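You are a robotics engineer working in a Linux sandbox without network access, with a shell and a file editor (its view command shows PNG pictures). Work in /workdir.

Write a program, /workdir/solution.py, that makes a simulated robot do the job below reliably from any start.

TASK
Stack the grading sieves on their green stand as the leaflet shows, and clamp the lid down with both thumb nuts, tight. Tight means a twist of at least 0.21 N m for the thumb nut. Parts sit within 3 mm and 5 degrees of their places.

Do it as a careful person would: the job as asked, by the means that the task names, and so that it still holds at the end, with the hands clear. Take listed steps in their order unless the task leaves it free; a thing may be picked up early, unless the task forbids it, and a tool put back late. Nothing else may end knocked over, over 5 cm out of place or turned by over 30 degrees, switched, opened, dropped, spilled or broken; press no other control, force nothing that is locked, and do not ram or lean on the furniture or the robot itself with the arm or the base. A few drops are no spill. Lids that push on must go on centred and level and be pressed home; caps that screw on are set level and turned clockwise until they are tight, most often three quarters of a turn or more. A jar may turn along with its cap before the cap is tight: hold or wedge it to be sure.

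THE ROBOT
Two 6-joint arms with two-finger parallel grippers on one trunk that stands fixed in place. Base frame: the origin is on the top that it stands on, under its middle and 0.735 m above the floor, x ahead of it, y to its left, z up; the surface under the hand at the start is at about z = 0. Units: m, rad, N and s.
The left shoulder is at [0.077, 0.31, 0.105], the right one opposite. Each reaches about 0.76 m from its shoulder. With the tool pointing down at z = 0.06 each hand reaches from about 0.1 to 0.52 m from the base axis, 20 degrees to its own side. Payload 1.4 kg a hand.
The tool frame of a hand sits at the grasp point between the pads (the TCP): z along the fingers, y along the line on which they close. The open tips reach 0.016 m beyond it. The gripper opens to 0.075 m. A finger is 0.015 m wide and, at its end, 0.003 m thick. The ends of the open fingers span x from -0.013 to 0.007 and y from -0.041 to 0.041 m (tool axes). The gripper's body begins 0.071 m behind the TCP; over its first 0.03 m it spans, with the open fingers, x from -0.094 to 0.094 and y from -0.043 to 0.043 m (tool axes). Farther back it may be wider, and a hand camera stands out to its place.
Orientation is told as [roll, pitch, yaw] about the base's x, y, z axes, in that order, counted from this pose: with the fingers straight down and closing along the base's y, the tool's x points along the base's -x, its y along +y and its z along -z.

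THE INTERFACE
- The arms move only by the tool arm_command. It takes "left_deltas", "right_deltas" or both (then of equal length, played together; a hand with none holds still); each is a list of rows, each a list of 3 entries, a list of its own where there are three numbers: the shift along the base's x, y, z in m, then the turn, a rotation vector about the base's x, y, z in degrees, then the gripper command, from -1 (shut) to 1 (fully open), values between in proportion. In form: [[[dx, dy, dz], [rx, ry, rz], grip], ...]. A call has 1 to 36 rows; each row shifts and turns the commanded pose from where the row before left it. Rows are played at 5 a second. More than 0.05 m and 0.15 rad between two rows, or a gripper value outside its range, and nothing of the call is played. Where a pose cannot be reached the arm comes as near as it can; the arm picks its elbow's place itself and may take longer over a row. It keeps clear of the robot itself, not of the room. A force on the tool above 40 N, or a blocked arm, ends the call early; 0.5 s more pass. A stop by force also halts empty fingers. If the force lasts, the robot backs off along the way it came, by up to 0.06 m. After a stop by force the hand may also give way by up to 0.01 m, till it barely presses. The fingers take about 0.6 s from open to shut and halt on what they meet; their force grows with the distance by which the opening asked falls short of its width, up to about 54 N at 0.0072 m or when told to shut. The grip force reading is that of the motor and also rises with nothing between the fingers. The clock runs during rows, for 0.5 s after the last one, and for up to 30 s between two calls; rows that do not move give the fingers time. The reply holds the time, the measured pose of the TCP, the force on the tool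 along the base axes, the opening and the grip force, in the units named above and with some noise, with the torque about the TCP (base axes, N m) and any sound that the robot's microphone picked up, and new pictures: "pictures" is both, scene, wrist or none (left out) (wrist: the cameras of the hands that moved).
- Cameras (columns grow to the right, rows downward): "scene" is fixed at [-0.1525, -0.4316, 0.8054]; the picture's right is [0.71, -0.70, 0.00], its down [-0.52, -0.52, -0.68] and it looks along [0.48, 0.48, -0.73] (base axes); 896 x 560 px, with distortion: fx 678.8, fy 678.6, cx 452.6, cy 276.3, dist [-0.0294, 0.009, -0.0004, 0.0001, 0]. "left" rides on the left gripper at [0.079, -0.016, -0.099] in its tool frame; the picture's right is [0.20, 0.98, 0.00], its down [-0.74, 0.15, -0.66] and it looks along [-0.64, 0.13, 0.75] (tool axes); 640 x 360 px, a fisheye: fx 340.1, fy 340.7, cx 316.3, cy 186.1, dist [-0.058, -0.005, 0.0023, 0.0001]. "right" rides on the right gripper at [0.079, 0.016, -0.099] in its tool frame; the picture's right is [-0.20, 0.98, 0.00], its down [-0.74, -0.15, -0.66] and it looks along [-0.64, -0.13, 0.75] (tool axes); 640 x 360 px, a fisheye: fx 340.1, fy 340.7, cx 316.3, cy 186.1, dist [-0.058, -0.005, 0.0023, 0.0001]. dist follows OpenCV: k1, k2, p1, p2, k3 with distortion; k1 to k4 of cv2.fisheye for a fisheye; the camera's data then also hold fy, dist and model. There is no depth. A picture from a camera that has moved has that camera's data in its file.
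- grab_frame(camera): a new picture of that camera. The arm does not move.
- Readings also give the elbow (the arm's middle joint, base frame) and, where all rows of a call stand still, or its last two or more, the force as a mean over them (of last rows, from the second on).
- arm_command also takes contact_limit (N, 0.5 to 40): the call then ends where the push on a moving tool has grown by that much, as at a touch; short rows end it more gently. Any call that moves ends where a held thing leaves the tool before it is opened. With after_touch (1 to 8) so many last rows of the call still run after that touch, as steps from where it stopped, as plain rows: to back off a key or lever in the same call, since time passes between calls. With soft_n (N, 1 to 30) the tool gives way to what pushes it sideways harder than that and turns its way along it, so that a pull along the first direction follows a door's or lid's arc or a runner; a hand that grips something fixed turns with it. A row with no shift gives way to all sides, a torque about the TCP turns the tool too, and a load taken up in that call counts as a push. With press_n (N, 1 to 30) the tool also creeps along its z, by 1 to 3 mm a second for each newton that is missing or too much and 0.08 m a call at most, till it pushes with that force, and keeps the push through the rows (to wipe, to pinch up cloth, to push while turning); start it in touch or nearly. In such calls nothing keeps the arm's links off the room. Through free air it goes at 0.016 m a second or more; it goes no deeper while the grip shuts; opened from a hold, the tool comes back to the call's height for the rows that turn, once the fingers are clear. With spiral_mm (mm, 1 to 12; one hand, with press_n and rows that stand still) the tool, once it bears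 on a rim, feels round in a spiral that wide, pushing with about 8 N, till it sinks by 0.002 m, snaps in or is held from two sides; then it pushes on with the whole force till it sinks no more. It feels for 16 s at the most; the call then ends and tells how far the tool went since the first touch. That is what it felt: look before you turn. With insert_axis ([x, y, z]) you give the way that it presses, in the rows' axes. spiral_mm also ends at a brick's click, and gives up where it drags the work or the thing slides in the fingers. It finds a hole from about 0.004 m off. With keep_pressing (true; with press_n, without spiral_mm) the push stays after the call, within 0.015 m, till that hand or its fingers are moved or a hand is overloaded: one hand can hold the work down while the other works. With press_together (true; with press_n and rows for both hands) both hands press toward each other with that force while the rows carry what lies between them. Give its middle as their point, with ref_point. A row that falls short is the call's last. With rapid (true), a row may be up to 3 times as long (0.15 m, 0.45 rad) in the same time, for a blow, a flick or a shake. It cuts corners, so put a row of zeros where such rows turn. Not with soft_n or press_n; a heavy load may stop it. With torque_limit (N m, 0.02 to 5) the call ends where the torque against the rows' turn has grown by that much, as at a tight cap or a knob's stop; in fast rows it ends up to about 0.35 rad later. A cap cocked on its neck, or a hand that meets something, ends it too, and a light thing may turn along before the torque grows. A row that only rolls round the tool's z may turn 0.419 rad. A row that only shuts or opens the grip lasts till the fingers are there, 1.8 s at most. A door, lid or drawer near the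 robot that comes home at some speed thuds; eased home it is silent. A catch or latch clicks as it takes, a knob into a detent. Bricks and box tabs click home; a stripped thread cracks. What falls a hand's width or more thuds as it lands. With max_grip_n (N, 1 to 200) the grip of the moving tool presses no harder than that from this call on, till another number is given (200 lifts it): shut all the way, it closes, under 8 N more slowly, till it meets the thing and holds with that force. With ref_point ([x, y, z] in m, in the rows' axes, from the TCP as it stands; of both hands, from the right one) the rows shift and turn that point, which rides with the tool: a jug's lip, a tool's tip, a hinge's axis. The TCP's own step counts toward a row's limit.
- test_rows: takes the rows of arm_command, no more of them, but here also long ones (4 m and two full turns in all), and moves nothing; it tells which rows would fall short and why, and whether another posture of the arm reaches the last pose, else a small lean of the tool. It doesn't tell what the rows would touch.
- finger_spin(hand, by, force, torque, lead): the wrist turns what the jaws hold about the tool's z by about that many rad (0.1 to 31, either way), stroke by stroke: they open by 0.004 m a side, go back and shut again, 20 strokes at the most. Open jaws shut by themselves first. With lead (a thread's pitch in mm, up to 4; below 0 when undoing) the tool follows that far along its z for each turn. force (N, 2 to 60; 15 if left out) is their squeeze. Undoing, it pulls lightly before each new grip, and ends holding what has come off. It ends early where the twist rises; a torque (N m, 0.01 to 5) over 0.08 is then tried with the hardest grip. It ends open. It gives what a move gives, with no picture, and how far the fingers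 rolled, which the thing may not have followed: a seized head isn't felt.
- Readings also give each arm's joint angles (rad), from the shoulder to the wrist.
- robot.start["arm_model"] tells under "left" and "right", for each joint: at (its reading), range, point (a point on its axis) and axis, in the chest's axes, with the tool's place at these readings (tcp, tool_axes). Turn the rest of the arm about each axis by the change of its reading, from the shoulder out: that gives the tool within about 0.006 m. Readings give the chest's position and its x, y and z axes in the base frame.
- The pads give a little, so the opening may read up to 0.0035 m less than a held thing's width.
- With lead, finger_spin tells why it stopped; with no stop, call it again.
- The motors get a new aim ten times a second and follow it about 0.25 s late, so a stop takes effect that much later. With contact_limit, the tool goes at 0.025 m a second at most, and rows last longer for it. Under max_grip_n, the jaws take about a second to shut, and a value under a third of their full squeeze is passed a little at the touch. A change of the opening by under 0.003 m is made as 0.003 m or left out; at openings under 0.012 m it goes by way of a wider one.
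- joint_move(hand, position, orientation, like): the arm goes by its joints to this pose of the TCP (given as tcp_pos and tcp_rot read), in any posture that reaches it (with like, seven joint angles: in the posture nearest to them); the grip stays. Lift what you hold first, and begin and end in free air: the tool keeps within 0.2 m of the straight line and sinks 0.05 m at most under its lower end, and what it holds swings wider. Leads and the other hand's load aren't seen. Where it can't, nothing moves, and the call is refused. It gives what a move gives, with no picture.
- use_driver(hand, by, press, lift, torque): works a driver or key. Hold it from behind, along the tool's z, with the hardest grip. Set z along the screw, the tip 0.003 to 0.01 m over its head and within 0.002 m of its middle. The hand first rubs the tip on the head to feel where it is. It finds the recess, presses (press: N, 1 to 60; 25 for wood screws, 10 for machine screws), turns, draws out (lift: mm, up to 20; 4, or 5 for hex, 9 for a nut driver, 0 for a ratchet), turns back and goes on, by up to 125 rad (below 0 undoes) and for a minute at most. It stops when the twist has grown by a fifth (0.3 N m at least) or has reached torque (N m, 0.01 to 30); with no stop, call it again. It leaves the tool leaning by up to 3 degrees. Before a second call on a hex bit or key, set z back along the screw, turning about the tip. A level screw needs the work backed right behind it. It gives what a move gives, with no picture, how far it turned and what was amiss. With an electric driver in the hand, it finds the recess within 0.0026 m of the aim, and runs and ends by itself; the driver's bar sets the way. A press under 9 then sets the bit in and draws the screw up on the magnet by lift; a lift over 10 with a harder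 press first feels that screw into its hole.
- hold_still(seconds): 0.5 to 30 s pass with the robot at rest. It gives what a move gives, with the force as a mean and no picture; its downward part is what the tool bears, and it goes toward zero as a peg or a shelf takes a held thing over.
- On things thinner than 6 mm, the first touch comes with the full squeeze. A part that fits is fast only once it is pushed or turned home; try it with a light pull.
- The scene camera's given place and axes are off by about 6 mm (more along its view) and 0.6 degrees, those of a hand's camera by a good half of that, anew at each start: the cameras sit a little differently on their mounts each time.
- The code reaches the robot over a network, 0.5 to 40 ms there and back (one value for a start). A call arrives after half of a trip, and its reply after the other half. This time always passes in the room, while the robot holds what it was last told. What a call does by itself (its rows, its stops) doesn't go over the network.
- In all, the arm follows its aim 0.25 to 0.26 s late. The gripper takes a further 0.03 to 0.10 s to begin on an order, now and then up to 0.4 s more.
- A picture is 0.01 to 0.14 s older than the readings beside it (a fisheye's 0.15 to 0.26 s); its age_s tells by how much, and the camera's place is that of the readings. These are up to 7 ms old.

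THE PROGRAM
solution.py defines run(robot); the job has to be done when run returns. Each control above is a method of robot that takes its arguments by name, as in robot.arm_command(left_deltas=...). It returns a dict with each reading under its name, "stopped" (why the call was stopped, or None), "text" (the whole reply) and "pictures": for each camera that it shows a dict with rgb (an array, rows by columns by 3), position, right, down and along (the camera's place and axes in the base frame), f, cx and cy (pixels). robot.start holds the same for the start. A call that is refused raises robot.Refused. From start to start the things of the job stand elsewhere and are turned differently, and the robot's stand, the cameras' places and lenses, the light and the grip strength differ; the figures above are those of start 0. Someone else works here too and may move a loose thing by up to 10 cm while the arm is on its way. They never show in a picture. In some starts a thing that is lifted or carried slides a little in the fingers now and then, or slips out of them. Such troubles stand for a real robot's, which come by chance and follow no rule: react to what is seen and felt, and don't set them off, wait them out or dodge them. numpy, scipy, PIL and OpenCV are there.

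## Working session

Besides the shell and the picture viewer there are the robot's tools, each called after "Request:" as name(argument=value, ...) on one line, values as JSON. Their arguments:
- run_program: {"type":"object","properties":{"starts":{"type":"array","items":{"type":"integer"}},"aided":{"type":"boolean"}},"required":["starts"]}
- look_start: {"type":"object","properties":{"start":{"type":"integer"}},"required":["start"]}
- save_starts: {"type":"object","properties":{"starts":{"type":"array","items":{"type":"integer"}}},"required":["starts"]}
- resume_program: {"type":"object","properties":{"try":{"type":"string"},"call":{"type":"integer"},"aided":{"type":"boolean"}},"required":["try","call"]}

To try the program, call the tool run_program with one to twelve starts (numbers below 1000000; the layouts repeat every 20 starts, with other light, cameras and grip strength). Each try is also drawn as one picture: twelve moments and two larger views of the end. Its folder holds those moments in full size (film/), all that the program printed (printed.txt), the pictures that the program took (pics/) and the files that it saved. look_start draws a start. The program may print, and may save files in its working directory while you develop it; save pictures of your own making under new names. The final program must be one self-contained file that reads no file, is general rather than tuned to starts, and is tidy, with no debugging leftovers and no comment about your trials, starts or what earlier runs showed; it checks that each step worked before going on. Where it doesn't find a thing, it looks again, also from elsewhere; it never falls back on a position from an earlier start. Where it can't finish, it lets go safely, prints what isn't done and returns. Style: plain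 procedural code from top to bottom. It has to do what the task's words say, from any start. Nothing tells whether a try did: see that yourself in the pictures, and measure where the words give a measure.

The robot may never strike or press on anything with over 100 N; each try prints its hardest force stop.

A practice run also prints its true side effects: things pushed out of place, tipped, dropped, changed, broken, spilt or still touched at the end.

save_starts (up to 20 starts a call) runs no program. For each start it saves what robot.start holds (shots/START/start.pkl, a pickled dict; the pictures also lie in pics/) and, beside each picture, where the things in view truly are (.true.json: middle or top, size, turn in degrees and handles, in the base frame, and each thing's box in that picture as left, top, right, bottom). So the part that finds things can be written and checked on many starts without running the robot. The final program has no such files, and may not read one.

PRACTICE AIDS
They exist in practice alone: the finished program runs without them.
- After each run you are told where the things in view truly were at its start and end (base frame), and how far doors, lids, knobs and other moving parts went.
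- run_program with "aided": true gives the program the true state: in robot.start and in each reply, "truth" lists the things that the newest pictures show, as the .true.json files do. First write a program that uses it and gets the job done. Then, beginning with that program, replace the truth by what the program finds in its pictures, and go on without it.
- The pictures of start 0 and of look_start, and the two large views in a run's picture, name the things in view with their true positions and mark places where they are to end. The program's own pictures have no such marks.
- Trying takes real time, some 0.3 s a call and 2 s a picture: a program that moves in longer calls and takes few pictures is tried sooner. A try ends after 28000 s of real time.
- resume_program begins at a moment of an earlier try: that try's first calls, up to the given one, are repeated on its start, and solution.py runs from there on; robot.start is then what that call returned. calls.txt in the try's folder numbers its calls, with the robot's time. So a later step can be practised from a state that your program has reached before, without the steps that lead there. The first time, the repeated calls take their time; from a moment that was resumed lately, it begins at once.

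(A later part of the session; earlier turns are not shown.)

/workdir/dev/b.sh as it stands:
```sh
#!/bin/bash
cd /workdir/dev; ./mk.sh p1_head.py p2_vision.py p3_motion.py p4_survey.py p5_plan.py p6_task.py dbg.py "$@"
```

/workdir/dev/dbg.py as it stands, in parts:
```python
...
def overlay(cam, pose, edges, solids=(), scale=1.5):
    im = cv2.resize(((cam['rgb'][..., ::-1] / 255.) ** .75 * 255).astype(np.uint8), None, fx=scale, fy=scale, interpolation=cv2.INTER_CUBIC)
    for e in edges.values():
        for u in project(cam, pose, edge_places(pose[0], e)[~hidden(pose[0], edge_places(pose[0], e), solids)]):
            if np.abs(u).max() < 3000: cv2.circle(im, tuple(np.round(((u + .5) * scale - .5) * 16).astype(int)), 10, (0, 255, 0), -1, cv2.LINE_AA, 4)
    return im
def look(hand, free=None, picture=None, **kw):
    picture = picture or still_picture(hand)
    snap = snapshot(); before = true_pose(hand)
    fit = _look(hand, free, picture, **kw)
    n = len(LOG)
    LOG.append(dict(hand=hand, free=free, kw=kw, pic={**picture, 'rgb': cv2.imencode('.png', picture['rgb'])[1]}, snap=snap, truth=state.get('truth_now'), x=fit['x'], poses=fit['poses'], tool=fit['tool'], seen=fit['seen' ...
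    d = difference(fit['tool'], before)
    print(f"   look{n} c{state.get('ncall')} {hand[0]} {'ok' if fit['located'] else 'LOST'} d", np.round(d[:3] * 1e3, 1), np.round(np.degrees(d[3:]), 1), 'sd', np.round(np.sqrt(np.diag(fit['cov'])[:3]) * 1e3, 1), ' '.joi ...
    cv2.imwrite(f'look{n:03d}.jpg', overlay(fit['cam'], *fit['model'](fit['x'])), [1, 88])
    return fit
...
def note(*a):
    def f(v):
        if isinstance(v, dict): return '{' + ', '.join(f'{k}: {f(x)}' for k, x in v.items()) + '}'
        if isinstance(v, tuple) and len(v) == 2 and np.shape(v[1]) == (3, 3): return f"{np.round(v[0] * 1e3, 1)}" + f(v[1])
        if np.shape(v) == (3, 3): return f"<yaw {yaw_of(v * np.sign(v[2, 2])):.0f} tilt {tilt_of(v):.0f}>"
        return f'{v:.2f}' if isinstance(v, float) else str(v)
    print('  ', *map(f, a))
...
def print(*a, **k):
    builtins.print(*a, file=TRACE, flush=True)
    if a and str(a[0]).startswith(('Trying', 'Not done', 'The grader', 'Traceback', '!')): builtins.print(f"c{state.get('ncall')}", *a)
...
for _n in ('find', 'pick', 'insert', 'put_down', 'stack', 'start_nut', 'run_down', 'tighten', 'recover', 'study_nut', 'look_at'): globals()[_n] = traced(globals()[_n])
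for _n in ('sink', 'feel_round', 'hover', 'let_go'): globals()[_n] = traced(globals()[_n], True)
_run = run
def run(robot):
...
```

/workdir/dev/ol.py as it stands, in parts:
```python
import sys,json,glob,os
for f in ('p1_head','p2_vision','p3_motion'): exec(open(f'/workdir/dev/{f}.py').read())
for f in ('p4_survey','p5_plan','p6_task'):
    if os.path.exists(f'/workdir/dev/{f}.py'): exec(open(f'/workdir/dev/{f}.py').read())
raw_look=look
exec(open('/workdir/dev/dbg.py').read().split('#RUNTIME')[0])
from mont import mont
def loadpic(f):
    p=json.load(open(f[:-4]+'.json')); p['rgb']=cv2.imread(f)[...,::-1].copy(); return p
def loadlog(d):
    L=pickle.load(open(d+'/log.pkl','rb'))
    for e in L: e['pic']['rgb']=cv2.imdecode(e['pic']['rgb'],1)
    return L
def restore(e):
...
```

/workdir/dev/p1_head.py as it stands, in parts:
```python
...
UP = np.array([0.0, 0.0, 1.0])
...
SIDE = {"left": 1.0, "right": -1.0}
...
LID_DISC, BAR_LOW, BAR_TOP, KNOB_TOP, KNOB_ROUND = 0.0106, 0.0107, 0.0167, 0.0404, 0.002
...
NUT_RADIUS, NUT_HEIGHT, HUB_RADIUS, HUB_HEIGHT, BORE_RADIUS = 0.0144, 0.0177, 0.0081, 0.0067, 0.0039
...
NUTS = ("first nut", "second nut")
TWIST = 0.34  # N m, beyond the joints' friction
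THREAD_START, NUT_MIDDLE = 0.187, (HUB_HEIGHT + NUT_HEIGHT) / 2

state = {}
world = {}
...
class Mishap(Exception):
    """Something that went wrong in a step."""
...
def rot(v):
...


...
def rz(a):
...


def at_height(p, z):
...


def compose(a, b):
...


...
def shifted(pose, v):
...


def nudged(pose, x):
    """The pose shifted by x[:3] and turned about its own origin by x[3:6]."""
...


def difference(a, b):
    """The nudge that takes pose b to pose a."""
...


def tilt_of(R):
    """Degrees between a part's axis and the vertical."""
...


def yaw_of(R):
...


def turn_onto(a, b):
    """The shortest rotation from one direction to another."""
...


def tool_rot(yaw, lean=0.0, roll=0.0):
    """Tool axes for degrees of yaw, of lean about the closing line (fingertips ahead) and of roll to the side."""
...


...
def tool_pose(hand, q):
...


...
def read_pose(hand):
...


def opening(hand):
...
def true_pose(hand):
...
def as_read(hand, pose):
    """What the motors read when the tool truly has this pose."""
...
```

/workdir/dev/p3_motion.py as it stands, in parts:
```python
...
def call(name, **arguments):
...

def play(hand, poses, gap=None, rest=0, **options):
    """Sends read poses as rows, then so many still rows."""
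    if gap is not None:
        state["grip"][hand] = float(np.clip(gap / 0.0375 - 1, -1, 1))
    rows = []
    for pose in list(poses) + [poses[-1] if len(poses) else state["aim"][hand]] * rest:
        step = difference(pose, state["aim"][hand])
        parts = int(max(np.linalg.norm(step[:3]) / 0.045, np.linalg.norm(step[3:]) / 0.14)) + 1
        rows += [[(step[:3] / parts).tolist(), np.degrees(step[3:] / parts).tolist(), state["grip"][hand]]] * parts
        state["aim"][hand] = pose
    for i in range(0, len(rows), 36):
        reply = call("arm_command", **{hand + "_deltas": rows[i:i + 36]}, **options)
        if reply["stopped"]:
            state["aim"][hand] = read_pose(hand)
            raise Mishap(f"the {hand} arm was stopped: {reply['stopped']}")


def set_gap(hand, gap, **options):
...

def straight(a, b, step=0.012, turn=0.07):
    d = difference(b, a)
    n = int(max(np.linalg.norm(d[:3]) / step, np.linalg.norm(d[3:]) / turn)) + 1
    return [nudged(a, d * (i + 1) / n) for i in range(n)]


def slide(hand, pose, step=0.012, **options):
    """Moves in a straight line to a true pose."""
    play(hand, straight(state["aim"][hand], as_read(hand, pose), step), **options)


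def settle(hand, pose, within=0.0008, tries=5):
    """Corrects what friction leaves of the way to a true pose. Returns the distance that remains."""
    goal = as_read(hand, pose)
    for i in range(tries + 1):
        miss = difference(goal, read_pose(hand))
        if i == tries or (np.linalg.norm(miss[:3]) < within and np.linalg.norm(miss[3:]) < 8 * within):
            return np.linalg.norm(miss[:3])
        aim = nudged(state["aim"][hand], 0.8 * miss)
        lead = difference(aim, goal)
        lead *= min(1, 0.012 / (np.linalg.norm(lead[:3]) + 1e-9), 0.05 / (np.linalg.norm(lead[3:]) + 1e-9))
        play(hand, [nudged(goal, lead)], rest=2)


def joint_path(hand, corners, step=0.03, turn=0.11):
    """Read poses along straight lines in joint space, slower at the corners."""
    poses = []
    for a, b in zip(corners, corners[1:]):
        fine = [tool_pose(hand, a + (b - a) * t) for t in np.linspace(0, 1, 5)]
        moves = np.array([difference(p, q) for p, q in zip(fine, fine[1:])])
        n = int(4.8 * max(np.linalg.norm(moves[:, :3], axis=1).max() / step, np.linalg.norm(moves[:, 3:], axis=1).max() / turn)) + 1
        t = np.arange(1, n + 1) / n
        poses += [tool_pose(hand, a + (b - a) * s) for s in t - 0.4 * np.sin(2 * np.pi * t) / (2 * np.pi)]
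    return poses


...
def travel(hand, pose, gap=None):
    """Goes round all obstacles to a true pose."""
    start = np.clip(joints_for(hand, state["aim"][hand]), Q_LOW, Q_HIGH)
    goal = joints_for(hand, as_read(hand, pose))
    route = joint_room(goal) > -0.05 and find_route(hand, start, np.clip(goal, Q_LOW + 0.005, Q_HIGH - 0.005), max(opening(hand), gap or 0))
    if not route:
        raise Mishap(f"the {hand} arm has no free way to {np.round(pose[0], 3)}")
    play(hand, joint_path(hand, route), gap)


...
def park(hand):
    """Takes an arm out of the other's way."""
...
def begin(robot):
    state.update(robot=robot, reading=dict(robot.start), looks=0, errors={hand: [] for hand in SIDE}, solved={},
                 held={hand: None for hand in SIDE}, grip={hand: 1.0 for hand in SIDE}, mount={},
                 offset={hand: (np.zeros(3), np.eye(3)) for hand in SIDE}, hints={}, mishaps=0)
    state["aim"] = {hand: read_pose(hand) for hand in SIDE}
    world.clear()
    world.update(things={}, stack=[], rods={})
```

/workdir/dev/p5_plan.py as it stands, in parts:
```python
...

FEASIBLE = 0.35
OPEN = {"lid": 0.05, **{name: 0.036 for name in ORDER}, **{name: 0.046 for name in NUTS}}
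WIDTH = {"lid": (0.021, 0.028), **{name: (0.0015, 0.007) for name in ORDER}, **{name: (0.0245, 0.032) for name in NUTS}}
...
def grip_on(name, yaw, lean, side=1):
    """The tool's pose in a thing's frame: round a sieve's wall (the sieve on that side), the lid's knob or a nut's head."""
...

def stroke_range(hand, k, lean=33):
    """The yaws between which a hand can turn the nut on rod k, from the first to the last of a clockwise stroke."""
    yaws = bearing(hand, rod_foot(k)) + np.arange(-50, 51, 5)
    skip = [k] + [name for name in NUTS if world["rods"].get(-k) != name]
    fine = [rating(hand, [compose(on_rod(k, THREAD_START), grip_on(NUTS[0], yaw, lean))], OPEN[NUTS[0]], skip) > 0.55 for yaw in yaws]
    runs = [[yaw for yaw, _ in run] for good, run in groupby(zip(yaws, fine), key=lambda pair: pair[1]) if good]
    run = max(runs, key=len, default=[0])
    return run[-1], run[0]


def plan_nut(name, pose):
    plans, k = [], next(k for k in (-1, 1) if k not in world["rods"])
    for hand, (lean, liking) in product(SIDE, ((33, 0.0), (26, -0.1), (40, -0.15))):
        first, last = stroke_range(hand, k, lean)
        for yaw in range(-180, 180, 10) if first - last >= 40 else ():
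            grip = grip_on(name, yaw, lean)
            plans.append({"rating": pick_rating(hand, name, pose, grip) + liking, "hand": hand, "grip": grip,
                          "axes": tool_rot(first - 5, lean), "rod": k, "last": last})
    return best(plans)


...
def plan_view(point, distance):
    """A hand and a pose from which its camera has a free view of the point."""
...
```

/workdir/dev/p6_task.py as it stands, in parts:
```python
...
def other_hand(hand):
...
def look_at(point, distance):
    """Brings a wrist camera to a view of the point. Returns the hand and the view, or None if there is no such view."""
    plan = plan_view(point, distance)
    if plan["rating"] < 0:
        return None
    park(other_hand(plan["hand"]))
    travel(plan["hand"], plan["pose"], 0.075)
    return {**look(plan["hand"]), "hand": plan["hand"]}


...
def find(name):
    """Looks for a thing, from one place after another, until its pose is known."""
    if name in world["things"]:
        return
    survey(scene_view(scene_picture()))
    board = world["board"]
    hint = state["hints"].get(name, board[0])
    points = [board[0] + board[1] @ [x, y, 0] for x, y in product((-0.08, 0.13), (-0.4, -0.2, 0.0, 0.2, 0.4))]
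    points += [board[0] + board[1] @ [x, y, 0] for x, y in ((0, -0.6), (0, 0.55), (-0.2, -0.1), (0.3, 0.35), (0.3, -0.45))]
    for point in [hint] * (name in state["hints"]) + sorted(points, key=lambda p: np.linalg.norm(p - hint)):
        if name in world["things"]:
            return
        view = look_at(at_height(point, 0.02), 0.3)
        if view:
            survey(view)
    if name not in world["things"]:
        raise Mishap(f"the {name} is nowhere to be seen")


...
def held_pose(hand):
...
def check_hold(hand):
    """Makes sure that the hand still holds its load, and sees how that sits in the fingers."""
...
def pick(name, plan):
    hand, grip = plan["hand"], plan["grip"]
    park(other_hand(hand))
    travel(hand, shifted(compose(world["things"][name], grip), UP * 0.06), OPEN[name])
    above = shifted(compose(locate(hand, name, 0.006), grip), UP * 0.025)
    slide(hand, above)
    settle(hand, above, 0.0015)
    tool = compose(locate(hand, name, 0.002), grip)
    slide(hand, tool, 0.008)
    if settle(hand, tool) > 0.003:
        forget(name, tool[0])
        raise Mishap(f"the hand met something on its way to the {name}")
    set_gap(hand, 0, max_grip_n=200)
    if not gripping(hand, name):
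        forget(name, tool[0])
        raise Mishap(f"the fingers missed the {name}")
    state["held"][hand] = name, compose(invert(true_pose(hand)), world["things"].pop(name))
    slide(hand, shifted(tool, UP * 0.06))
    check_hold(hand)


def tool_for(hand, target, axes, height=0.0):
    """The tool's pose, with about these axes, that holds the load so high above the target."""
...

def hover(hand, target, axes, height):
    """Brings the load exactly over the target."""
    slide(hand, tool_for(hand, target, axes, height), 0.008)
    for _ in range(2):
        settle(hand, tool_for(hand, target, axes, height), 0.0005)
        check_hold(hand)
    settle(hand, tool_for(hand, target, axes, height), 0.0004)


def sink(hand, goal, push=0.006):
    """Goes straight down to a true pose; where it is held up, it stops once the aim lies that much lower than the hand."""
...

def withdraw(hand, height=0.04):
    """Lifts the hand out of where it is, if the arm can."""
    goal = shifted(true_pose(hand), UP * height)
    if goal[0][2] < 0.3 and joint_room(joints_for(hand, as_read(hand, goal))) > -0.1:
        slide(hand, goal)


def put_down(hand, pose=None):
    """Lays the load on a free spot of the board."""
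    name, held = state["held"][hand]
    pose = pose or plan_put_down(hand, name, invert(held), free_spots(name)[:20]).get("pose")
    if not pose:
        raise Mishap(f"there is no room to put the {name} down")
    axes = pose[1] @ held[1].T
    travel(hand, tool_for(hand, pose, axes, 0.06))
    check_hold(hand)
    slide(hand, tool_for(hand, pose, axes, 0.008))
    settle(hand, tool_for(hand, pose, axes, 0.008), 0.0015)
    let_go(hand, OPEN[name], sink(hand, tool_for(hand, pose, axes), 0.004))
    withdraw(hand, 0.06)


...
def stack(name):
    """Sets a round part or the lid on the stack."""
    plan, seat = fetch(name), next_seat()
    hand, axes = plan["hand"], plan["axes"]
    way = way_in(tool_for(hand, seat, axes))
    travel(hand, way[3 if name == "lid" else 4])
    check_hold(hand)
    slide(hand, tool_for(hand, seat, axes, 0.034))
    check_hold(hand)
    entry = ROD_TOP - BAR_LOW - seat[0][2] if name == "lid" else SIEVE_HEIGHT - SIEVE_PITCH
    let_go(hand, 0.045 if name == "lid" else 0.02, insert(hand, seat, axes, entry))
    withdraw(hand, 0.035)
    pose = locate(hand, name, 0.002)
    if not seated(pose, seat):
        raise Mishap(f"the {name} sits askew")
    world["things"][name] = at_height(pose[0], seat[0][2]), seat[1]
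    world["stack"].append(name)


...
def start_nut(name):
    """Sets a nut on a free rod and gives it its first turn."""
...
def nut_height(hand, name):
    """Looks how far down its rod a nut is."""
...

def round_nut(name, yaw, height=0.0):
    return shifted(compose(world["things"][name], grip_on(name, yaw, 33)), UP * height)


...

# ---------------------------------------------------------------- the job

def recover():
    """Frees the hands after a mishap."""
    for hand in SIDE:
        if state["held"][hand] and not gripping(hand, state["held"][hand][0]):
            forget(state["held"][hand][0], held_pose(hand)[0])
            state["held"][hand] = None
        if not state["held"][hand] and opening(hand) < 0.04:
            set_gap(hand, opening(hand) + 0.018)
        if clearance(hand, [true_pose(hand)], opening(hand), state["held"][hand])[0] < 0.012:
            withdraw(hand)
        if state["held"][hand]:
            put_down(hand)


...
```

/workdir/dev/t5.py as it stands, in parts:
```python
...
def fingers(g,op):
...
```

```bash
cd /workdir/dev; python3 - <<'EOF'
s=open('p3_motion.py').read()
a=s.index("def play(hand"); b=s.index("def straight(")
s=s[:a]+'''def play(hand, steps, rest=0, rapid=False):
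    """Sends rows, then so many still rows. A step is a read pose to go to, or a gap for the fingers."""
    rows = []
    for step in list(steps) + [None] * rest:
        pose = step if isinstance(step, tuple) else state["aim"][hand]
        if np.isscalar(step):
            state["grip"][hand] = float(np.clip(step / 0.0375 - 1, -1, 1))
        move = difference(pose, state["aim"][hand])
        parts = int(max(np.linalg.norm(move[:3]) / 0.045, np.linalg.norm(move[3:]) / (0.42 if rapid else 0.14))) + 1
        rows += [[(move[:3] / parts).tolist(), np.degrees(move[3:] / parts).tolist(), state["grip"][hand]]] * parts
        state["aim"][hand] = pose
    for i in range(0, len(rows), 36):
        reply = call("arm_command", **{hand + "_deltas": rows[i:i + 36]}, rapid=rapid)
        if reply["stopped"]:
            state["aim"][hand] = read_pose(hand)
            raise Mishap(f"the {hand} arm was stopped ({reply['stopped']})")


def eased(n):
    """So many shares of a way, closer together at its ends."""
    t = np.arange(1, n + 1) / n
    return t - 0.4 * np.sin(2 * np.pi * t) / (2 * np.pi)


'''+s[b:]
s=s.replace('''def slide(hand, pose, step=0.012, **options):''','''def slide(hand, pose, step=0.012):''').replace('''as_read(hand, pose), step), **options)''','''as_read(hand, pose), step))''')
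s=s.replace('''        t = np.arange(1, n + 1) / n
        poses += [tool_pose(hand, a + (b - a) * s) for s in t - 0.4 * np.sin(2 * np.pi * t) / (2 * np.pi)]''','''        poses += [tool_pose(hand, a + (b - a) * s) for s in eased(n)]''')
s=s.replace("    play(hand, joint_path(hand, route), gap)","    play(hand, [gap] * (gap is not None) + joint_path(hand, route))")
s=s.replace("        play(hand, [nudged(goal, lead)], rest=2)","        play(hand, [nudged(goal, lead)], rest=1)")
s=s.replace("hints={}, mishaps=0)","hints={}, sweeps={}, mishaps=0)")
open('p3_motion.py','w').write(s)

s=open('p5_plan.py').read()
s=s.replace("def stroke_range(hand, k, lean=33):","def stroke_range(hand, k, lean=NUT_LEAN):").replace("np.arange(-50, 51, 5)","np.arange(-60, 61, 5)")
s=s.replace("((33, 0.0), (26, -0.1), (40, -0.15))","((NUT_LEAN, 0.0), (26, -0.1), (40, -0.15))")
s=s.replace("FEASIBLE = 0.35\n","FEASIBLE, NUT_LEAN = 0.35, 34\n")
s=s.replace('''"axes": tool_rot(first - 5, lean), "rod": k, "last": last})''','''"axes": tool_rot(first - 15, lean), "rod": k, "last": last + 5})''')
open('p5_plan.py','w').write(s)

s=open('p6_task.py').read()
s=s.replace('''    points += [board[0] + board[1] @ [x, y, 0] for x, y in ((0, -0.6), (0, 0.55), (-0.2, -0.1), (0.3, 0.35), (0.3, -0.45))]
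    for point in [hint] * (name in state["hints"]) + sorted(points, key=lambda p: np.linalg.norm(p - hint)):''','''    points += [board[0] + board[1] @ [x, y, 0] for x, y in ((0, -0.6), (0, 0.55), (-0.2, -0.1), (0.3, 0.35), (0.3, -0.45))]
    likely = [hint] if name in state["hints"] else [board[0] + board[1] @ [-0.02, y, 0] for y in (-0.29, 0.29)]
    for point in likely + sorted(points, key=lambda p: np.linalg.norm(p - hint)):''')
s=s.replace("    set_gap(hand, 0, max_grip_n=200)\n    if not gripping","    play(hand, [0])\n    if not gripping")
a=s.index("def hover("); b=s.index("def withdraw(")
s=s[:a]+'''def steer(hand, target, axes, drop, gain):
    """Lowers the aim by that much and corrects the load's place over the target. Returns its height and its miss."""
    p, R = state["aim"][hand]
    miss = at_height(target[0] - held_pose(hand)[0], 0)
    turn = difference(tool_for(hand, target, axes), true_pose(hand))[3:]
    play(hand, [(p + gain * miss - UP * drop, rot(0.5 * gain * turn) @ R)], rest=1)
    offset = held_pose(hand)[0] - target[0]
    return offset[2], np.hypot(offset[0], offset[1])


def sag_of(hand):
    """How far the hand hangs below its aim."""
    return state["aim"][hand][0][2] - read_pose(hand)[0][2]


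def lower(hand, target, axes, entry):
    """Lowers the load until it presses on something; it is free till `entry` above the target. Returns the free sag."""
    height, miss = held_pose(hand)[0][2] - target[0][2], 1
    for _ in range(12):
        if height < entry + 0.003 and miss < 0.0005:
            break
        height, miss = steer(hand, target, axes, np.clip(height - entry - 0.0018, 0, 0.003), 0.7)
    sag = sag_of(hand)
    for _ in range(int(height / 0.003) + 6):
        steer(hand, target, axes, 0.003, 0.3)
        if sag - sag_of(hand) > 0.0055:
            break
    return sag


def seated(pose, target):
    miss = pose[0] - target[0]
    return np.hypot(miss[0], miss[1]) < 0.0035 and abs(miss[2]) < 0.0022 and tilt_of(pose[1]) < 4


def insert(hand, target, axes, entry):
    """Lowers the load into its place, trying a little to each side where it stays on the rim. Returns the free sag."""
    for ahead, aside in ((0, 0), (-1, 0), (1, 0), (0, 1), (0, -1), (-2, 0), (2, 0)):
        slide(hand, tool_for(hand, target, axes, entry + 0.012), 0.008)
        settle(hand, tool_for(hand, target, axes, entry + 0.012), 0.0015, 2)
        check_hold(hand)
        sag = lower(hand, shifted(target, rz(np.radians(yaw_of(-axes))) @ [ahead, aside, 0] * 0.0011), axes, entry)
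        if held_pose(hand)[0][2] < target[0][2] + 0.6 * entry:
            check_hold(hand)
            if seated(held_pose(hand), target):
                return sag
    raise Mishap(f"the {state['held'][hand][0]} does not go into its place")


def let_go(hand, gap, sag):
    """Takes the push off and opens the fingers."""
    name, pose = state["held"][hand][0], held_pose(hand)
    play(hand, [shifted(state["aim"][hand], UP * (sag - sag_of(hand))), None, gap])
    state["held"][hand], world["things"][name] = None, pose


'''+s[b:]
s=s.replace('''    slide(hand, tool_for(hand, pose, axes, 0.008))
    settle(hand, tool_for(hand, pose, axes, 0.008), 0.0015)
    let_go(hand, OPEN[name], sink(hand, tool_for(hand, pose, axes), 0.004))''','''    slide(hand, tool_for(hand, pose, axes, 0.015))
    let_go(hand, OPEN[name], lower(hand, pose, axes, 0.003))''')
s=s.replace('''    world["things"][name] = at_height(pose[0], seat[0][2]), seat[1]''','''    world["things"][name] = at_height(pose[0], seat[0][2]), turn_onto(pose[1][:, 2], UP) @ pose[1]''')
a=s.index("def round_nut("); b=s.index("# ---------------------------------------------------------------- the job")
s=s[:a]+'''def round_nut(name, yaw):
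    return compose(world["things"][name], grip_on(name, yaw, NUT_LEAN))


def swing(work, a, b, press=0.0):
    """Rows that turn the tool about a nut's axis from one yaw to another."""
    yaws = a + (b - a) * eased(int(abs(a - b) / 16) + 1)
    return [shifted(as_read(work["hand"], round_nut(work["nut"], yaw)), work["lead"] - UP * press) for yaw in yaws]


def twist(hand):
    return state["reading"][hand + "_wrist_torque"][2]


def reach_nut(k):
    """Brings the open fingers round the nut on rod k, ready for a stroke.

    Returns what the strokes need: hand, nut, first and last yaw, the aim's lead, and the twist read in an empty stroke.
    """
    name = world["rods"][k]
    ranges = {hand: stroke_range(hand, k) for hand in SIDE}
    hand = max(SIDE, key=lambda hand: ranges[hand][0] - ranges[hand][1] + 30 * (hand == "left"))
    first, last = ranges[hand]
    if first - last < 25:
        raise Mishap(f"no hand can turn the {name}")
    work = {"lead": np.zeros(3), **state["sweeps"].get((hand, k), {}), "hand": hand, "nut": name, "first": first, "last": last}
    park(other_hand(hand))
    if np.linalg.norm(true_pose(hand)[0] - round_nut(name, first)[0]) < 0.02:
        play(hand, [OPEN[name]] + swing(work, yaw_of(-true_pose(hand)[1]), first, -0.004), rapid=True)
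    else:
        travel(hand, shifted(round_nut(name, first), UP * 0.035), OPEN[name])
        nut_height(hand, name)
        slide(hand, shifted(round_nut(name, first), UP * 0.004), 0.008)
    if "idle" not in work:
        yaws, leads, twists = np.linspace(first, last, 4), [], []
        for before, yaw in zip(np.r_[first, yaws], yaws):
            play(hand, swing(work, before, yaw, -0.003), rest=3, rapid=True)
            twists.append(twist(hand))
            leads.append(state["aim"][hand][0] - read_pose(hand)[0])
            nut_height(hand, name)
        state["sweeps"][hand, k] = {"lead": UP * np.mean(leads, 0), "idle": np.mean(twists[1:])}
        work.update(state["sweeps"][hand, k])
        note("sweep", np.round(np.array(leads) * 1e3, 1).tolist(), twists)
        play(hand, swing(work, last, first), rest=1, rapid=True)
    return work


def run_down(k):
    """Spins the nut on rod k down, with a light grip, until it is just above the lid's bar."""
    work = reach_nut(k)
    hand, name, first, last = work["hand"], work["nut"], work["first"], work["last"]
    bar, per_stroke = world["things"]["lid"][0][2] + BAR_TOP, PITCH * (first - last) / 360
    height, stalls = world["things"][name][0][2], 0
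    while height > bar + per_stroke:
        strokes = min(int((height - bar) / per_stroke), 4)
        for _ in range(strokes):
            forth = swing(work, first, last, 0.006 * (height > THREAD_START - 0.001))
            play(hand, [2 * NUT_RADIUS - 0.003] + forth + [None, OPEN[name] - 0.004] + swing(work, last, first), rapid=True)
        before, height = height, nut_height(hand, name)
        note("run", name, strokes, round(height * 1e3, 2), "lag", np.round((true_pose(hand)[0] - round_nut(name, first)[0]) * 1e3, 1))
        if height > before - 0.3 * strokes * per_stroke:
            stalls += 1
            if height < bar + 0.0015:
                break
            if stalls > 2:
                raise Mishap(f"the {name} does not run down")


def tighten(k):
    """Turns the nut on rod k until it takes the full twist. Returns the degrees that the hand turned for that."""
    work = reach_nut(k)
    hand, name, first, last = work["hand"], work["nut"], work["first"], work["last"]
    turned = 0
    for _ in range(12):
        play(hand, swing(work, first, first) + [None, 0])
        yaw, twists = first, [0, 0]
        while yaw > last + 4 and min(twists[-2:]) < TWIST:
            step = min(5 if max(twists[-2:]) > 0.2 else 12, yaw - last)
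            play(hand, swing(work, yaw, yaw - step), rest=3)
            yaw -= step
            twists.append(twist(hand) - work["idle"])
        note("tighten", name, np.round(twists, 2), opening(hand))
        turned += first - yaw
        play(hand, [OPEN[name]])
        if min(twists[-2:]) >= TWIST:
            withdraw(hand, 0.03)
            return turned
        play(hand, swing(work, yaw, first), rapid=True)
    raise Mishap(f"the {name} does not get tight")


def clamp():
    """Puts both nuts on and runs them down, then tightens them in turn, so that the lid stays level."""
    for name in NUTS:
        if name not in world["rods"].values():
            start_nut(name)
        run_down(next(k for k, other in world["rods"].items() if other == name))
    turned = []
    for k in list(world["rods"])[::-1] * 4:
        turned.append(tighten(k))
        if len(turned) > 2 and turned[-1] <= 40:
            return
    raise Mishap("the nuts do not stay tight")


'''+s[b:]
s=s.replace("            set_gap(hand, opening(hand) + 0.018)","            play(hand, [opening(hand) + 0.018])")
s=s.replace('''    park(other_hand(hand))
    travel(hand, shifted(compose(world["things"][name], grip), UP * 0.06), OPEN[name])''','''    park(other_hand(hand))
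    travel(hand, shifted(compose(world["things"][name], grip), UP * 0.06), OPEN[name])''')
s=s.replace('''    plan = plan_view(point, distance)
''','''    plan = plan_view(point, distance)
''')
open('p6_task.py','w').write(s)
s=open('p1_head.py').read()
s=s.replace("THREAD_START, NUT_MIDDLE = 0.187,","THREAD_START, PITCH, NUT_MIDDLE = 0.187, 0.00125,")
open('p1_head.py','w').write(s)
s=open('dbg.py').read()
s=s.replace("('sink', 'feel_round', 'hover', 'let_go')","('lower',)")
s=s.replace("pic={**picture, 'rgb': cv2.imencode('.png', picture['rgb'])[1]}","pic={**picture, 'rgb': None}")
s=s.replace("_run = run","""_steer = steer
def steer(*a):
    r = _steer(*a); state.setdefault('steps', []).append('%.1f/%.1f/%.1f' % (r[0] * 1e3, r[1] * 1e3, sag_of(a[0]) * 1e3)); return r
_lower = lower
def lower(*a):
    state['steps'] = []
    r = _lower(*a); print('        h/miss/sag', *state['steps']); return r
_run = run""")
s=s.replace("    cv2.imwrite(f'look{n:03d}.jpg', overlay(fit['cam'], *fit['model'](fit['x'])), [1, 88])","    cv2.imwrite(f'look{n:03d}.jpg', overlay(fit['cam'], *fit['model'](fit['x'])), [1, 80])")
open('dbg.py','w').write(s)
s=open('ol.py').read()
s=s.replace("    for e in L: e['pic']['rgb']=cv2.imdecode(e['pic']['rgb'],1)","""    fs=sorted([f for f in glob.glob(d+'/pics/*.png') if 'scene' not in f and '/000_' not in f],key=lambda f:int(os.path.basename(f).split('_')[0]))
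    for e,f in zip(L,fs[-len(L):]): e['pic']['rgb']=cv2.imread(f)[...,::-1].copy(); e['file']=f""")
open('ol.py','w').write(s)
EOF
grep -n "set_gap" p*.py | grep -v old; ./b.sh; ls /workdir/runs/019_start0/pics | wc -l
```

```text
246
```

```bash
cd /workdir; ls dev; wc -l dev/p*.py dev/dbg.py solution.py; cat dev/b.sh dev/mk.sh; cat dev/p6_task.py
```

```text
b.sh
base.py
bundle.py
cam.py
cams0.pkl
cams1.pkl
crop.py
dbg.py
devlib.py
e1.py
e10.py
e2.py
e3.py
e4.py
e5.py
e6.py
e7.py
e8.py
e9.py
fit0.py
kin0.py
mk.sh
mont.py
off.py
ol.py
p1_head.py
p2_old.py
p2_vision.py
p3_motion.py
p4_survey.py
p5_old.py
p5_plan.py
p6_task.py
replay.py
t1.py
t10.py
t11.py
t12.py
t13.py
t14.py
t15.py
t16.py
t17.py
t18.py
t2.py
t3.py
t4.py
t5.py
t6.py
t7.py
t8.py
t9.py
   231 dev/p1_head.py
   389 dev/p2_old.py
   421 dev/p2_vision.py
   252 dev/p3_motion.py
   202 dev/p4_survey.py
    80 dev/p5_old.py
   166 dev/p5_plan.py
   441 dev/p6_task.py
    93 dev/dbg.py
  1806 solution.py
  4081 total
#!/bin/bash
cd /workdir/dev; ./mk.sh p1_head.py p2_vision.py p3_motion.py p4_survey.py p5_plan.py p6_task.py dbg.py "$@"
#!/bin/bash
cd /workdir/dev; cat "$@" > ../solution.py; python3 -m py_compile ../solution.py


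# ---------------------------------------------------------------- looking for things

def other_hand(hand):
    return "right" if hand == "left" else "left"


def scene_picture():
    return call("grab_frame", camera="scene")["pictures"]["scene"]


def look_at(point, distance):
    """Brings a wrist camera to a view of the point. Returns the hand and the view, or None if there is no such view."""
    plan = plan_view(point, distance)
    if plan["rating"] < 0:
        return None
    park(other_hand(plan["hand"]))
    travel(plan["hand"], plan["pose"], 0.075)
    return {**look(plan["hand"]), "hand": plan["hand"]}


def learn_the_place(start):
    """Finds the stand, the leaflet and what else the first picture shows, and parks the arms."""
    for hand in SIDE:
        state["mount"][hand] = find_mount(hand, camera(start["pictures"][hand]))[0]
        rise(hand)
    picture = start["pictures"]["scene"]
    for swing in (0.0, 0.6, -0.6, None):
        if find_fixture(camera(picture)):
            break
        if swing is None:
            raise Mishap("the stand is not to be seen")
        for hand in SIDE:
            play(hand, joint_path(hand, [joints_for(hand, state["aim"][hand]), parking_joints(hand) + [swing * SIDE[hand], 0, 0, 0, 0, 0]]))
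        picture = scene_picture()
    find_leaflet(scene_view(picture))
    survey(scene_view(picture))


def find(name):
    """Looks for a thing, from one place after another, until its pose is known."""
    if name in world["things"]:
        return
    survey(scene_view(scene_picture()))
    board = world["board"]
    hint = state["hints"].get(name, board[0])
    points = [board[0] + board[1] @ [x, y, 0] for x, y in product((-0.08, 0.13), (-0.4, -0.2, 0.0, 0.2, 0.4))]
    points += [board[0] + board[1] @ [x, y, 0] for x, y in ((0, -0.6), (0, 0.55), (-0.2, -0.1), (0.3, 0.35), (0.3, -0.45))]
    likely = [hint] if name in state["hints"] else [board[0] + board[1] @ [-0.02, y, 0] for y in (-0.29, 0.29)]
    for point in likely + sorted(points, key=lambda p: np.linalg.norm(p - hint)):
        if name in world["things"]:
            return
        view = look_at(at_height(point, 0.02), 0.3)
        if view:
            survey(view)
    if name not in world["things"]:
        raise Mishap(f"the {name} is nowhere to be seen")


def forget(name, where):
    state["hints"][name] = at_height(where, 0)
    world["things"].pop(name, None)


def locate(hand, name, shift):
    """Takes a new look at a lying thing that is about that far from where it was believed to be."""
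    old = world["things"][name]
    level = old[0][2] < 0.012 and tilt_of(old[1]) < 5 and abs(box_gap(old[0][None], world["board"], BOARD_HALF, 1)[0]) > 0.02
    height, tilt = (0.0007, 0.02) if level else (0.003, 0.1)
    view = look(hand, {name: [shift, shift, height, tilt, tilt, 12 * shift * (name == "lid")]})
    pose = view["poses"][name]
    mistaken = name in ORDER and band_name(view, pose) not in (name, None)
    if mistaken or not view["located"] or agreement(view, [name])[1] < 0.6:
        forget(name, old[0])
        survey(view)
        raise Mishap(f"the {name} is not where it was")
    world["things"][name] = pose
    return pose


def study_nut(name):
    """Finds out from close by how a nut lies."""
    middle = compose(world["things"][name], (UP * NUT_MIDDLE, np.eye(3)))[0]
    view = look_at(middle, 0.19)
    if view:
        forget(name, middle)
        find_nuts(view)
        if name not in world["things"]:
            raise Mishap(f"the {name} is not where it was")


# ---------------------------------------------------------------- taking, carrying and placing

def gripping(hand, name):
    return WIDTH[name][0] <= opening(hand) <= WIDTH[name][1]


def held_pose(hand):
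    return compose(true_pose(hand), state["held"][hand][1])


def check_hold(hand):
    """Makes sure that the hand still holds its load, and sees how that sits in the fingers."""
    name = state["held"][hand][0]
    for shift, turn in ((0.002, 0.04), (0.007, 0.2)) if gripping(hand, name) else ():
        view = look(hand, {name: [shift] * 3 + [turn, turn, turn * (name == "lid")]})
        if agreement(view, [name])[1] > 0.6:
            state["held"][hand] = name, compose(invert(view["tool"]), view["poses"][name])
            return
    raise Mishap(f"the {name} has slipped")


def pick(name, plan):
    hand, grip = plan["hand"], plan["grip"]
    park(other_hand(hand))
    travel(hand, shifted(compose(world["things"][name], grip), UP * 0.06), OPEN[name])
    above = shifted(compose(locate(hand, name, 0.006), grip), UP * 0.025)
    slide(hand, above)
    settle(hand, above, 0.0015)
    tool = compose(locate(hand, name, 0.002), grip)
    slide(hand, tool, 0.008)
    if settle(hand, tool) > 0.003:
        forget(name, tool[0])
        raise Mishap(f"the hand met something on its way to the {name}")
    play(hand, [0])
    if not gripping(hand, name):
        forget(name, tool[0])
        raise Mishap(f"the fingers missed the {name}")
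    state["held"][hand] = name, compose(invert(true_pose(hand)), world["things"].pop(name))
    slide(hand, shifted(tool, UP * 0.06))
    check_hold(hand)


def tool_for(hand, target, axes, height=0.0):
    """The tool's pose, with about these axes, that holds the load so high above the target."""
    name, held = state["held"][hand]
    R = turn_onto(axes @ held[1][:, 2], target[1][:, 2]) @ axes
    if name == "lid":
        R = rz(np.radians((yaw_of(target[1]) - yaw_of(R @ held[1]) + 90) % 180 - 90)) @ R
    return target[0] + UP * height - R @ held[0], R


def steer(hand, target, axes, drop, gain):
    """Lowers the aim by that much and corrects the load's place over the target. Returns its height and its miss."""
    p, R = state["aim"][hand]
    miss = at_height(target[0] - held_pose(hand)[0], 0)
    turn = difference(tool_for(hand, target, axes), true_pose(hand))[3:]
    play(hand, [(p + gain * miss - UP * drop, rot(0.5 * gain * turn) @ R)], rest=1)
    offset = held_pose(hand)[0] - target[0]
    return offset[2], np.hypot(offset[0], offset[1])


def sag_of(hand):
    """How far the hand hangs below its aim."""
    return state["aim"][hand][0][2] - read_pose(hand)[0][2]


def lower(hand, target, axes, entry):
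    """Lowers the load until it presses on something; it is free till `entry` above the target. Returns the free sag."""
    height, miss = held_pose(hand)[0][2] - target[0][2], 1
    for _ in range(12):
        if height < entry + 0.003 and miss < 0.0005:
            break
        height, miss = steer(hand, target, axes, np.clip(height - entry - 0.0018, 0, 0.003), 0.7)
    sag = sag_of(hand)
    for _ in range(int(height / 0.003) + 6):
        steer(hand, target, axes, 0.003, 0.3)
        if sag - sag_of(hand) > 0.0055:
            break
    return sag


def seated(pose, target):
    miss = pose[0] - target[0]
    return np.hypot(miss[0], miss[1]) < 0.0035 and abs(miss[2]) < 0.0022 and tilt_of(pose[1]) < 4


def insert(hand, target, axes, entry):
    """Lowers the load into its place, trying a little to each side where it stays on the rim. Returns the free sag."""
    for ahead, aside in ((0, 0), (-1, 0), (1, 0), (0, 1), (0, -1), (-2, 0), (2, 0)):
        slide(hand, tool_for(hand, target, axes, entry + 0.012), 0.008)
        settle(hand, tool_for(hand, target, axes, entry + 0.012), 0.0015, 2)
        check_hold(hand)
        sag = lower(hand, shifted(target, rz(np.radians(yaw_of(-axes))) @ [ahead, aside, 0] * 0.0011), axes, entry)
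        if held_pose(hand)[0][2] < target[0][2] + 0.6 * entry:
            check_hold(hand)
            if seated(held_pose(hand), target):
                return sag
    raise Mishap(f"the {state['held'][hand][0]} does not go into its place")


def let_go(hand, gap, sag):
    """Takes the push off and opens the fingers."""
    name, pose = state["held"][hand][0], held_pose(hand)
    play(hand, [shifted(state["aim"][hand], UP * (sag - sag_of(hand))), None, gap])
    state["held"][hand], world["things"][name] = None, pose


def withdraw(hand, height=0.04):
    """Lifts the hand out of where it is, if the arm can."""
    goal = shifted(true_pose(hand), UP * height)
    if goal[0][2] < 0.3 and joint_room(joints_for(hand, as_read(hand, goal))) > -0.1:
        slide(hand, goal)


def put_down(hand, pose=None):
    """Lays the load on a free spot of the board."""
    name, held = state["held"][hand]
    pose = pose or plan_put_down(hand, name, invert(held), free_spots(name)[:20]).get("pose")
    if not pose:
        raise Mishap(f"there is no room to put the {name} down")
    axes = pose[1] @ held[1].T
    travel(hand, tool_for(hand, pose, axes, 0.06))
    check_hold(hand)
    slide(hand, tool_for(hand, pose, axes, 0.015))
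    let_go(hand, OPEN[name], lower(hand, pose, axes, 0.003))
    withdraw(hand, 0.06)


def fetch(name):
    """Takes a thing with a grip in which it can be brought to its place. Returns the plan."""
    for _ in range(5):
        find(name)
        if name in NUTS:
            study_nut(name)
        plan = plan_for(name, world["things"][name])
        note("plan", name, plan)
        if plan["rating"] > FEASIBLE:
            pick(name, plan)
            return plan
        plan = plan_relay(name, world["things"][name])
        note("relay", name, plan)
        if plan["rating"] < 0:
            forget(name, world["things"][name][0])
            break
        pick(name, plan)
        put_down(plan["hand"], plan["pose"])
    raise Mishap(f"no hand can take the {name} as it lies")


def stack(name):
    """Sets a round part or the lid on the stack."""
    plan, seat = fetch(name), next_seat()
    hand, axes = plan["hand"], plan["axes"]
    way = way_in(tool_for(hand, seat, axes))
    travel(hand, way[3 if name == "lid" else 4])
    check_hold(hand)
    slide(hand, tool_for(hand, seat, axes, 0.034))
    check_hold(hand)
    entry = ROD_TOP - BAR_LOW - seat[0][2] if name == "lid" else SIEVE_HEIGHT - SIEVE_PITCH
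    let_go(hand, 0.045 if name == "lid" else 0.02, insert(hand, seat, axes, entry))
    withdraw(hand, 0.035)
    pose = locate(hand, name, 0.002)
    if not seated(pose, seat):
        raise Mishap(f"the {name} sits askew")
    world["things"][name] = at_height(pose[0], seat[0][2]), turn_onto(pose[1][:, 2], UP) @ pose[1]
    world["stack"].append(name)


# ---------------------------------------------------------------- the nuts

def start_nut(name):
    """Sets a nut on a free rod and gives it its first turn."""
    plan = fetch(name)
    hand, axes, k = plan["hand"], plan["axes"], plan["rod"]
    target = on_rod(k, THREAD_START)
    travel(hand, tool_for(hand, target, axes, 0.03))
    check_hold(hand)
    sag = insert(hand, target, axes, ROD_TOP - THREAD_START)
    lead = difference(state["aim"][hand], as_read(hand, tool_for(hand, target, axes)))[2]
    turns = np.radians(np.linspace(0, plan["last"] - yaw_of(-axes), 14)[1:])
    play(hand, [shifted(as_read(hand, tool_for(hand, target, rz(turn) @ axes)), UP * lead) for turn in turns])
    let_go(hand, OPEN[name], sag)
    world["things"][name] = target
    nut_height(hand, name)
    world["rods"][k] = name


def nut_height(hand, name):
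    """Looks how far down its rod a nut is."""
    old = world["things"][name]
    view = look(hand, {name: [0.001, 0.001, 0.002, 0, 0, 0]})
    pose = view["poses"][name]
    if agreement(view, [name])[1] < 0.55 or np.linalg.norm((pose[0] - old[0])[:2]) > 0.003 or pose[0][2] > THREAD_START + 0.002:
        forget(name, old[0])
        world["rods"] = {k: other for k, other in world["rods"].items() if other != name}
        raise Mishap(f"the {name} is not on its rod")
    world["things"][name] = at_height(old[0], pose[0][2]), old[1]
    return pose[0][2]


def round_nut(name, yaw):
    return compose(world["things"][name], grip_on(name, yaw, NUT_LEAN))


def swing(work, a, b, press=0.0):
    """Rows that turn the tool about a nut's axis from one yaw to another."""
    yaws = a + (b - a) * eased(int(abs(a - b) / 16) + 1)
    return [shifted(as_read(work["hand"], round_nut(work["nut"], yaw)), work["lead"] - UP * press) for yaw in yaws]


def twist(hand):
    return state["reading"][hand + "_wrist_torque"][2]


def reach_nut(k):
    """Brings the open fingers round the nut on rod k, ready for a stroke.

    Returns what the strokes need: hand, nut, first and last yaw, the aim's lead, and the twist read in an empty stroke.
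    """
    name = world["rods"][k]
    ranges = {hand: stroke_range(hand, k) for hand in SIDE}
    hand = max(SIDE, key=lambda hand: ranges[hand][0] - ranges[hand][1] + 30 * (hand == "left"))
    first, last = ranges[hand]
    if first - last < 25:
        raise Mishap(f"no hand can turn the {name}")
    work = {"lead": np.zeros(3), **state["sweeps"].get((hand, k), {}), "hand": hand, "nut": name, "first": first, "last": last}
    park(other_hand(hand))
    if np.linalg.norm(true_pose(hand)[0] - round_nut(name, first)[0]) < 0.02:
        play(hand, [OPEN[name]] + swing(work, yaw_of(-true_pose(hand)[1]), first, -0.004), rapid=True)
    else:
        travel(hand, shifted(round_nut(name, first), UP * 0.035), OPEN[name])
        nut_height(hand, name)
        slide(hand, shifted(round_nut(name, first), UP * 0.004), 0.008)
    if "idle" not in work:
        yaws, leads, twists = np.linspace(first, last, 4), [], []
        for before, yaw in zip(np.r_[first, yaws], yaws):
            play(hand, swing(work, before, yaw, -0.003), rest=3, rapid=True)
            twists.append(twist(hand))
            leads.append(state["aim"][hand][0] - read_pose(hand)[0])
            nut_height(hand, name)
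        state["sweeps"][hand, k] = {"lead": UP * np.mean(leads, 0), "idle": np.mean(twists[1:])}
        work.update(state["sweeps"][hand, k])
        note("sweep", np.round(np.array(leads) * 1e3, 1).tolist(), twists)
        play(hand, swing(work, last, first), rest=1, rapid=True)
    return work


def run_down(k):
    """Spins the nut on rod k down, with a light grip, until it is just above the lid's bar."""
    work = reach_nut(k)
    hand, name, first, last = work["hand"], work["nut"], work["first"], work["last"]
    bar, per_stroke = world["things"]["lid"][0][2] + BAR_TOP, PITCH * (first - last) / 360
    height, stalls = world["things"][name][0][2], 0
    while height > bar + per_stroke:
        strokes = min(int((height - bar) / per_stroke), 4)
        for _ in range(strokes):
            forth = swing(work, first, last, 0.006 * (height > THREAD_START - 0.001))
            play(hand, [2 * NUT_RADIUS - 0.003] + forth + [None, OPEN[name] - 0.004] + swing(work, last, first), rapid=True)
        before, height = height, nut_height(hand, name)
        note("run", name, strokes, round(height * 1e3, 2), "lag", np.round((true_pose(hand)[0] - round_nut(name, first)[0]) * 1e3, 1))
        if height > before - 0.3 * strokes * per_stroke:
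            stalls += 1
            if height < bar + 0.0015:
                break
            if stalls > 2:
                raise Mishap(f"the {name} does not run down")


def tighten(k):
    """Turns the nut on rod k until it takes the full twist. Returns the degrees that the hand turned for that."""
    work = reach_nut(k)
    hand, name, first, last = work["hand"], work["nut"], work["first"], work["last"]
    turned = 0
    for _ in range(12):
        play(hand, swing(work, first, first) + [None, 0])
        yaw, twists = first, [0, 0]
        while yaw > last + 4 and min(twists[-2:]) < TWIST:
            step = min(5 if max(twists[-2:]) > 0.2 else 12, yaw - last)
            play(hand, swing(work, yaw, yaw - step), rest=3)
            yaw -= step
            twists.append(twist(hand) - work["idle"])
        note("tighten", name, np.round(twists, 2), opening(hand))
        turned += first - yaw
        play(hand, [OPEN[name]])
        if min(twists[-2:]) >= TWIST:
            withdraw(hand, 0.03)
            return turned
        play(hand, swing(work, yaw, first), rapid=True)
    raise Mishap(f"the {name} does not get tight")


def clamp():
    """Puts both nuts on and runs them down, then tightens them in turn, so that the lid stays level."""
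    for name in NUTS:
        if name not in world["rods"].values():
            start_nut(name)
        run_down(next(k for k, other in world["rods"].items() if other == name))
    turned = []
    for k in list(world["rods"])[::-1] * 4:
        turned.append(tighten(k))
        if len(turned) > 2 and turned[-1] <= 40:
            return
    raise Mishap("the nuts do not stay tight")


# ---------------------------------------------------------------- the job

def recover():
    """Frees the hands after a mishap."""
    for hand in SIDE:
        if state["held"][hand] and not gripping(hand, state["held"][hand][0]):
            forget(state["held"][hand][0], held_pose(hand)[0])
            state["held"][hand] = None
        if not state["held"][hand] and opening(hand) < 0.04:
            play(hand, [opening(hand) + 0.018])
        if clearance(hand, [true_pose(hand)], opening(hand), state["held"][hand])[0] < 0.012:
            withdraw(hand)
        if state["held"][hand]:
            put_down(hand)


def keep_trying(step, *arguments):
    state["mishaps"] = 0
    while True:
        try:
            if state["mishaps"]:
                recover()
            return step(*arguments)
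        except Mishap as mishap:
            state["mishaps"] += 1
            if state["mishaps"] > 8:
                raise
            print(f"Trying again: {mishap}.")


def run(robot):
    begin(robot)
    try:
        learn_the_place(robot.start)
        for name in ORDER + ("lid",):
            keep_trying(find, name)
        for name in ORDER + ("lid",):
            keep_trying(stack, name)
        keep_trying(clamp)
        for hand in SIDE:
            keep_trying(park, hand)
        print("The grader is stacked and both nuts are tight.")
    except Mishap as mishap:
        print(f"Not done: {mishap}.")
```

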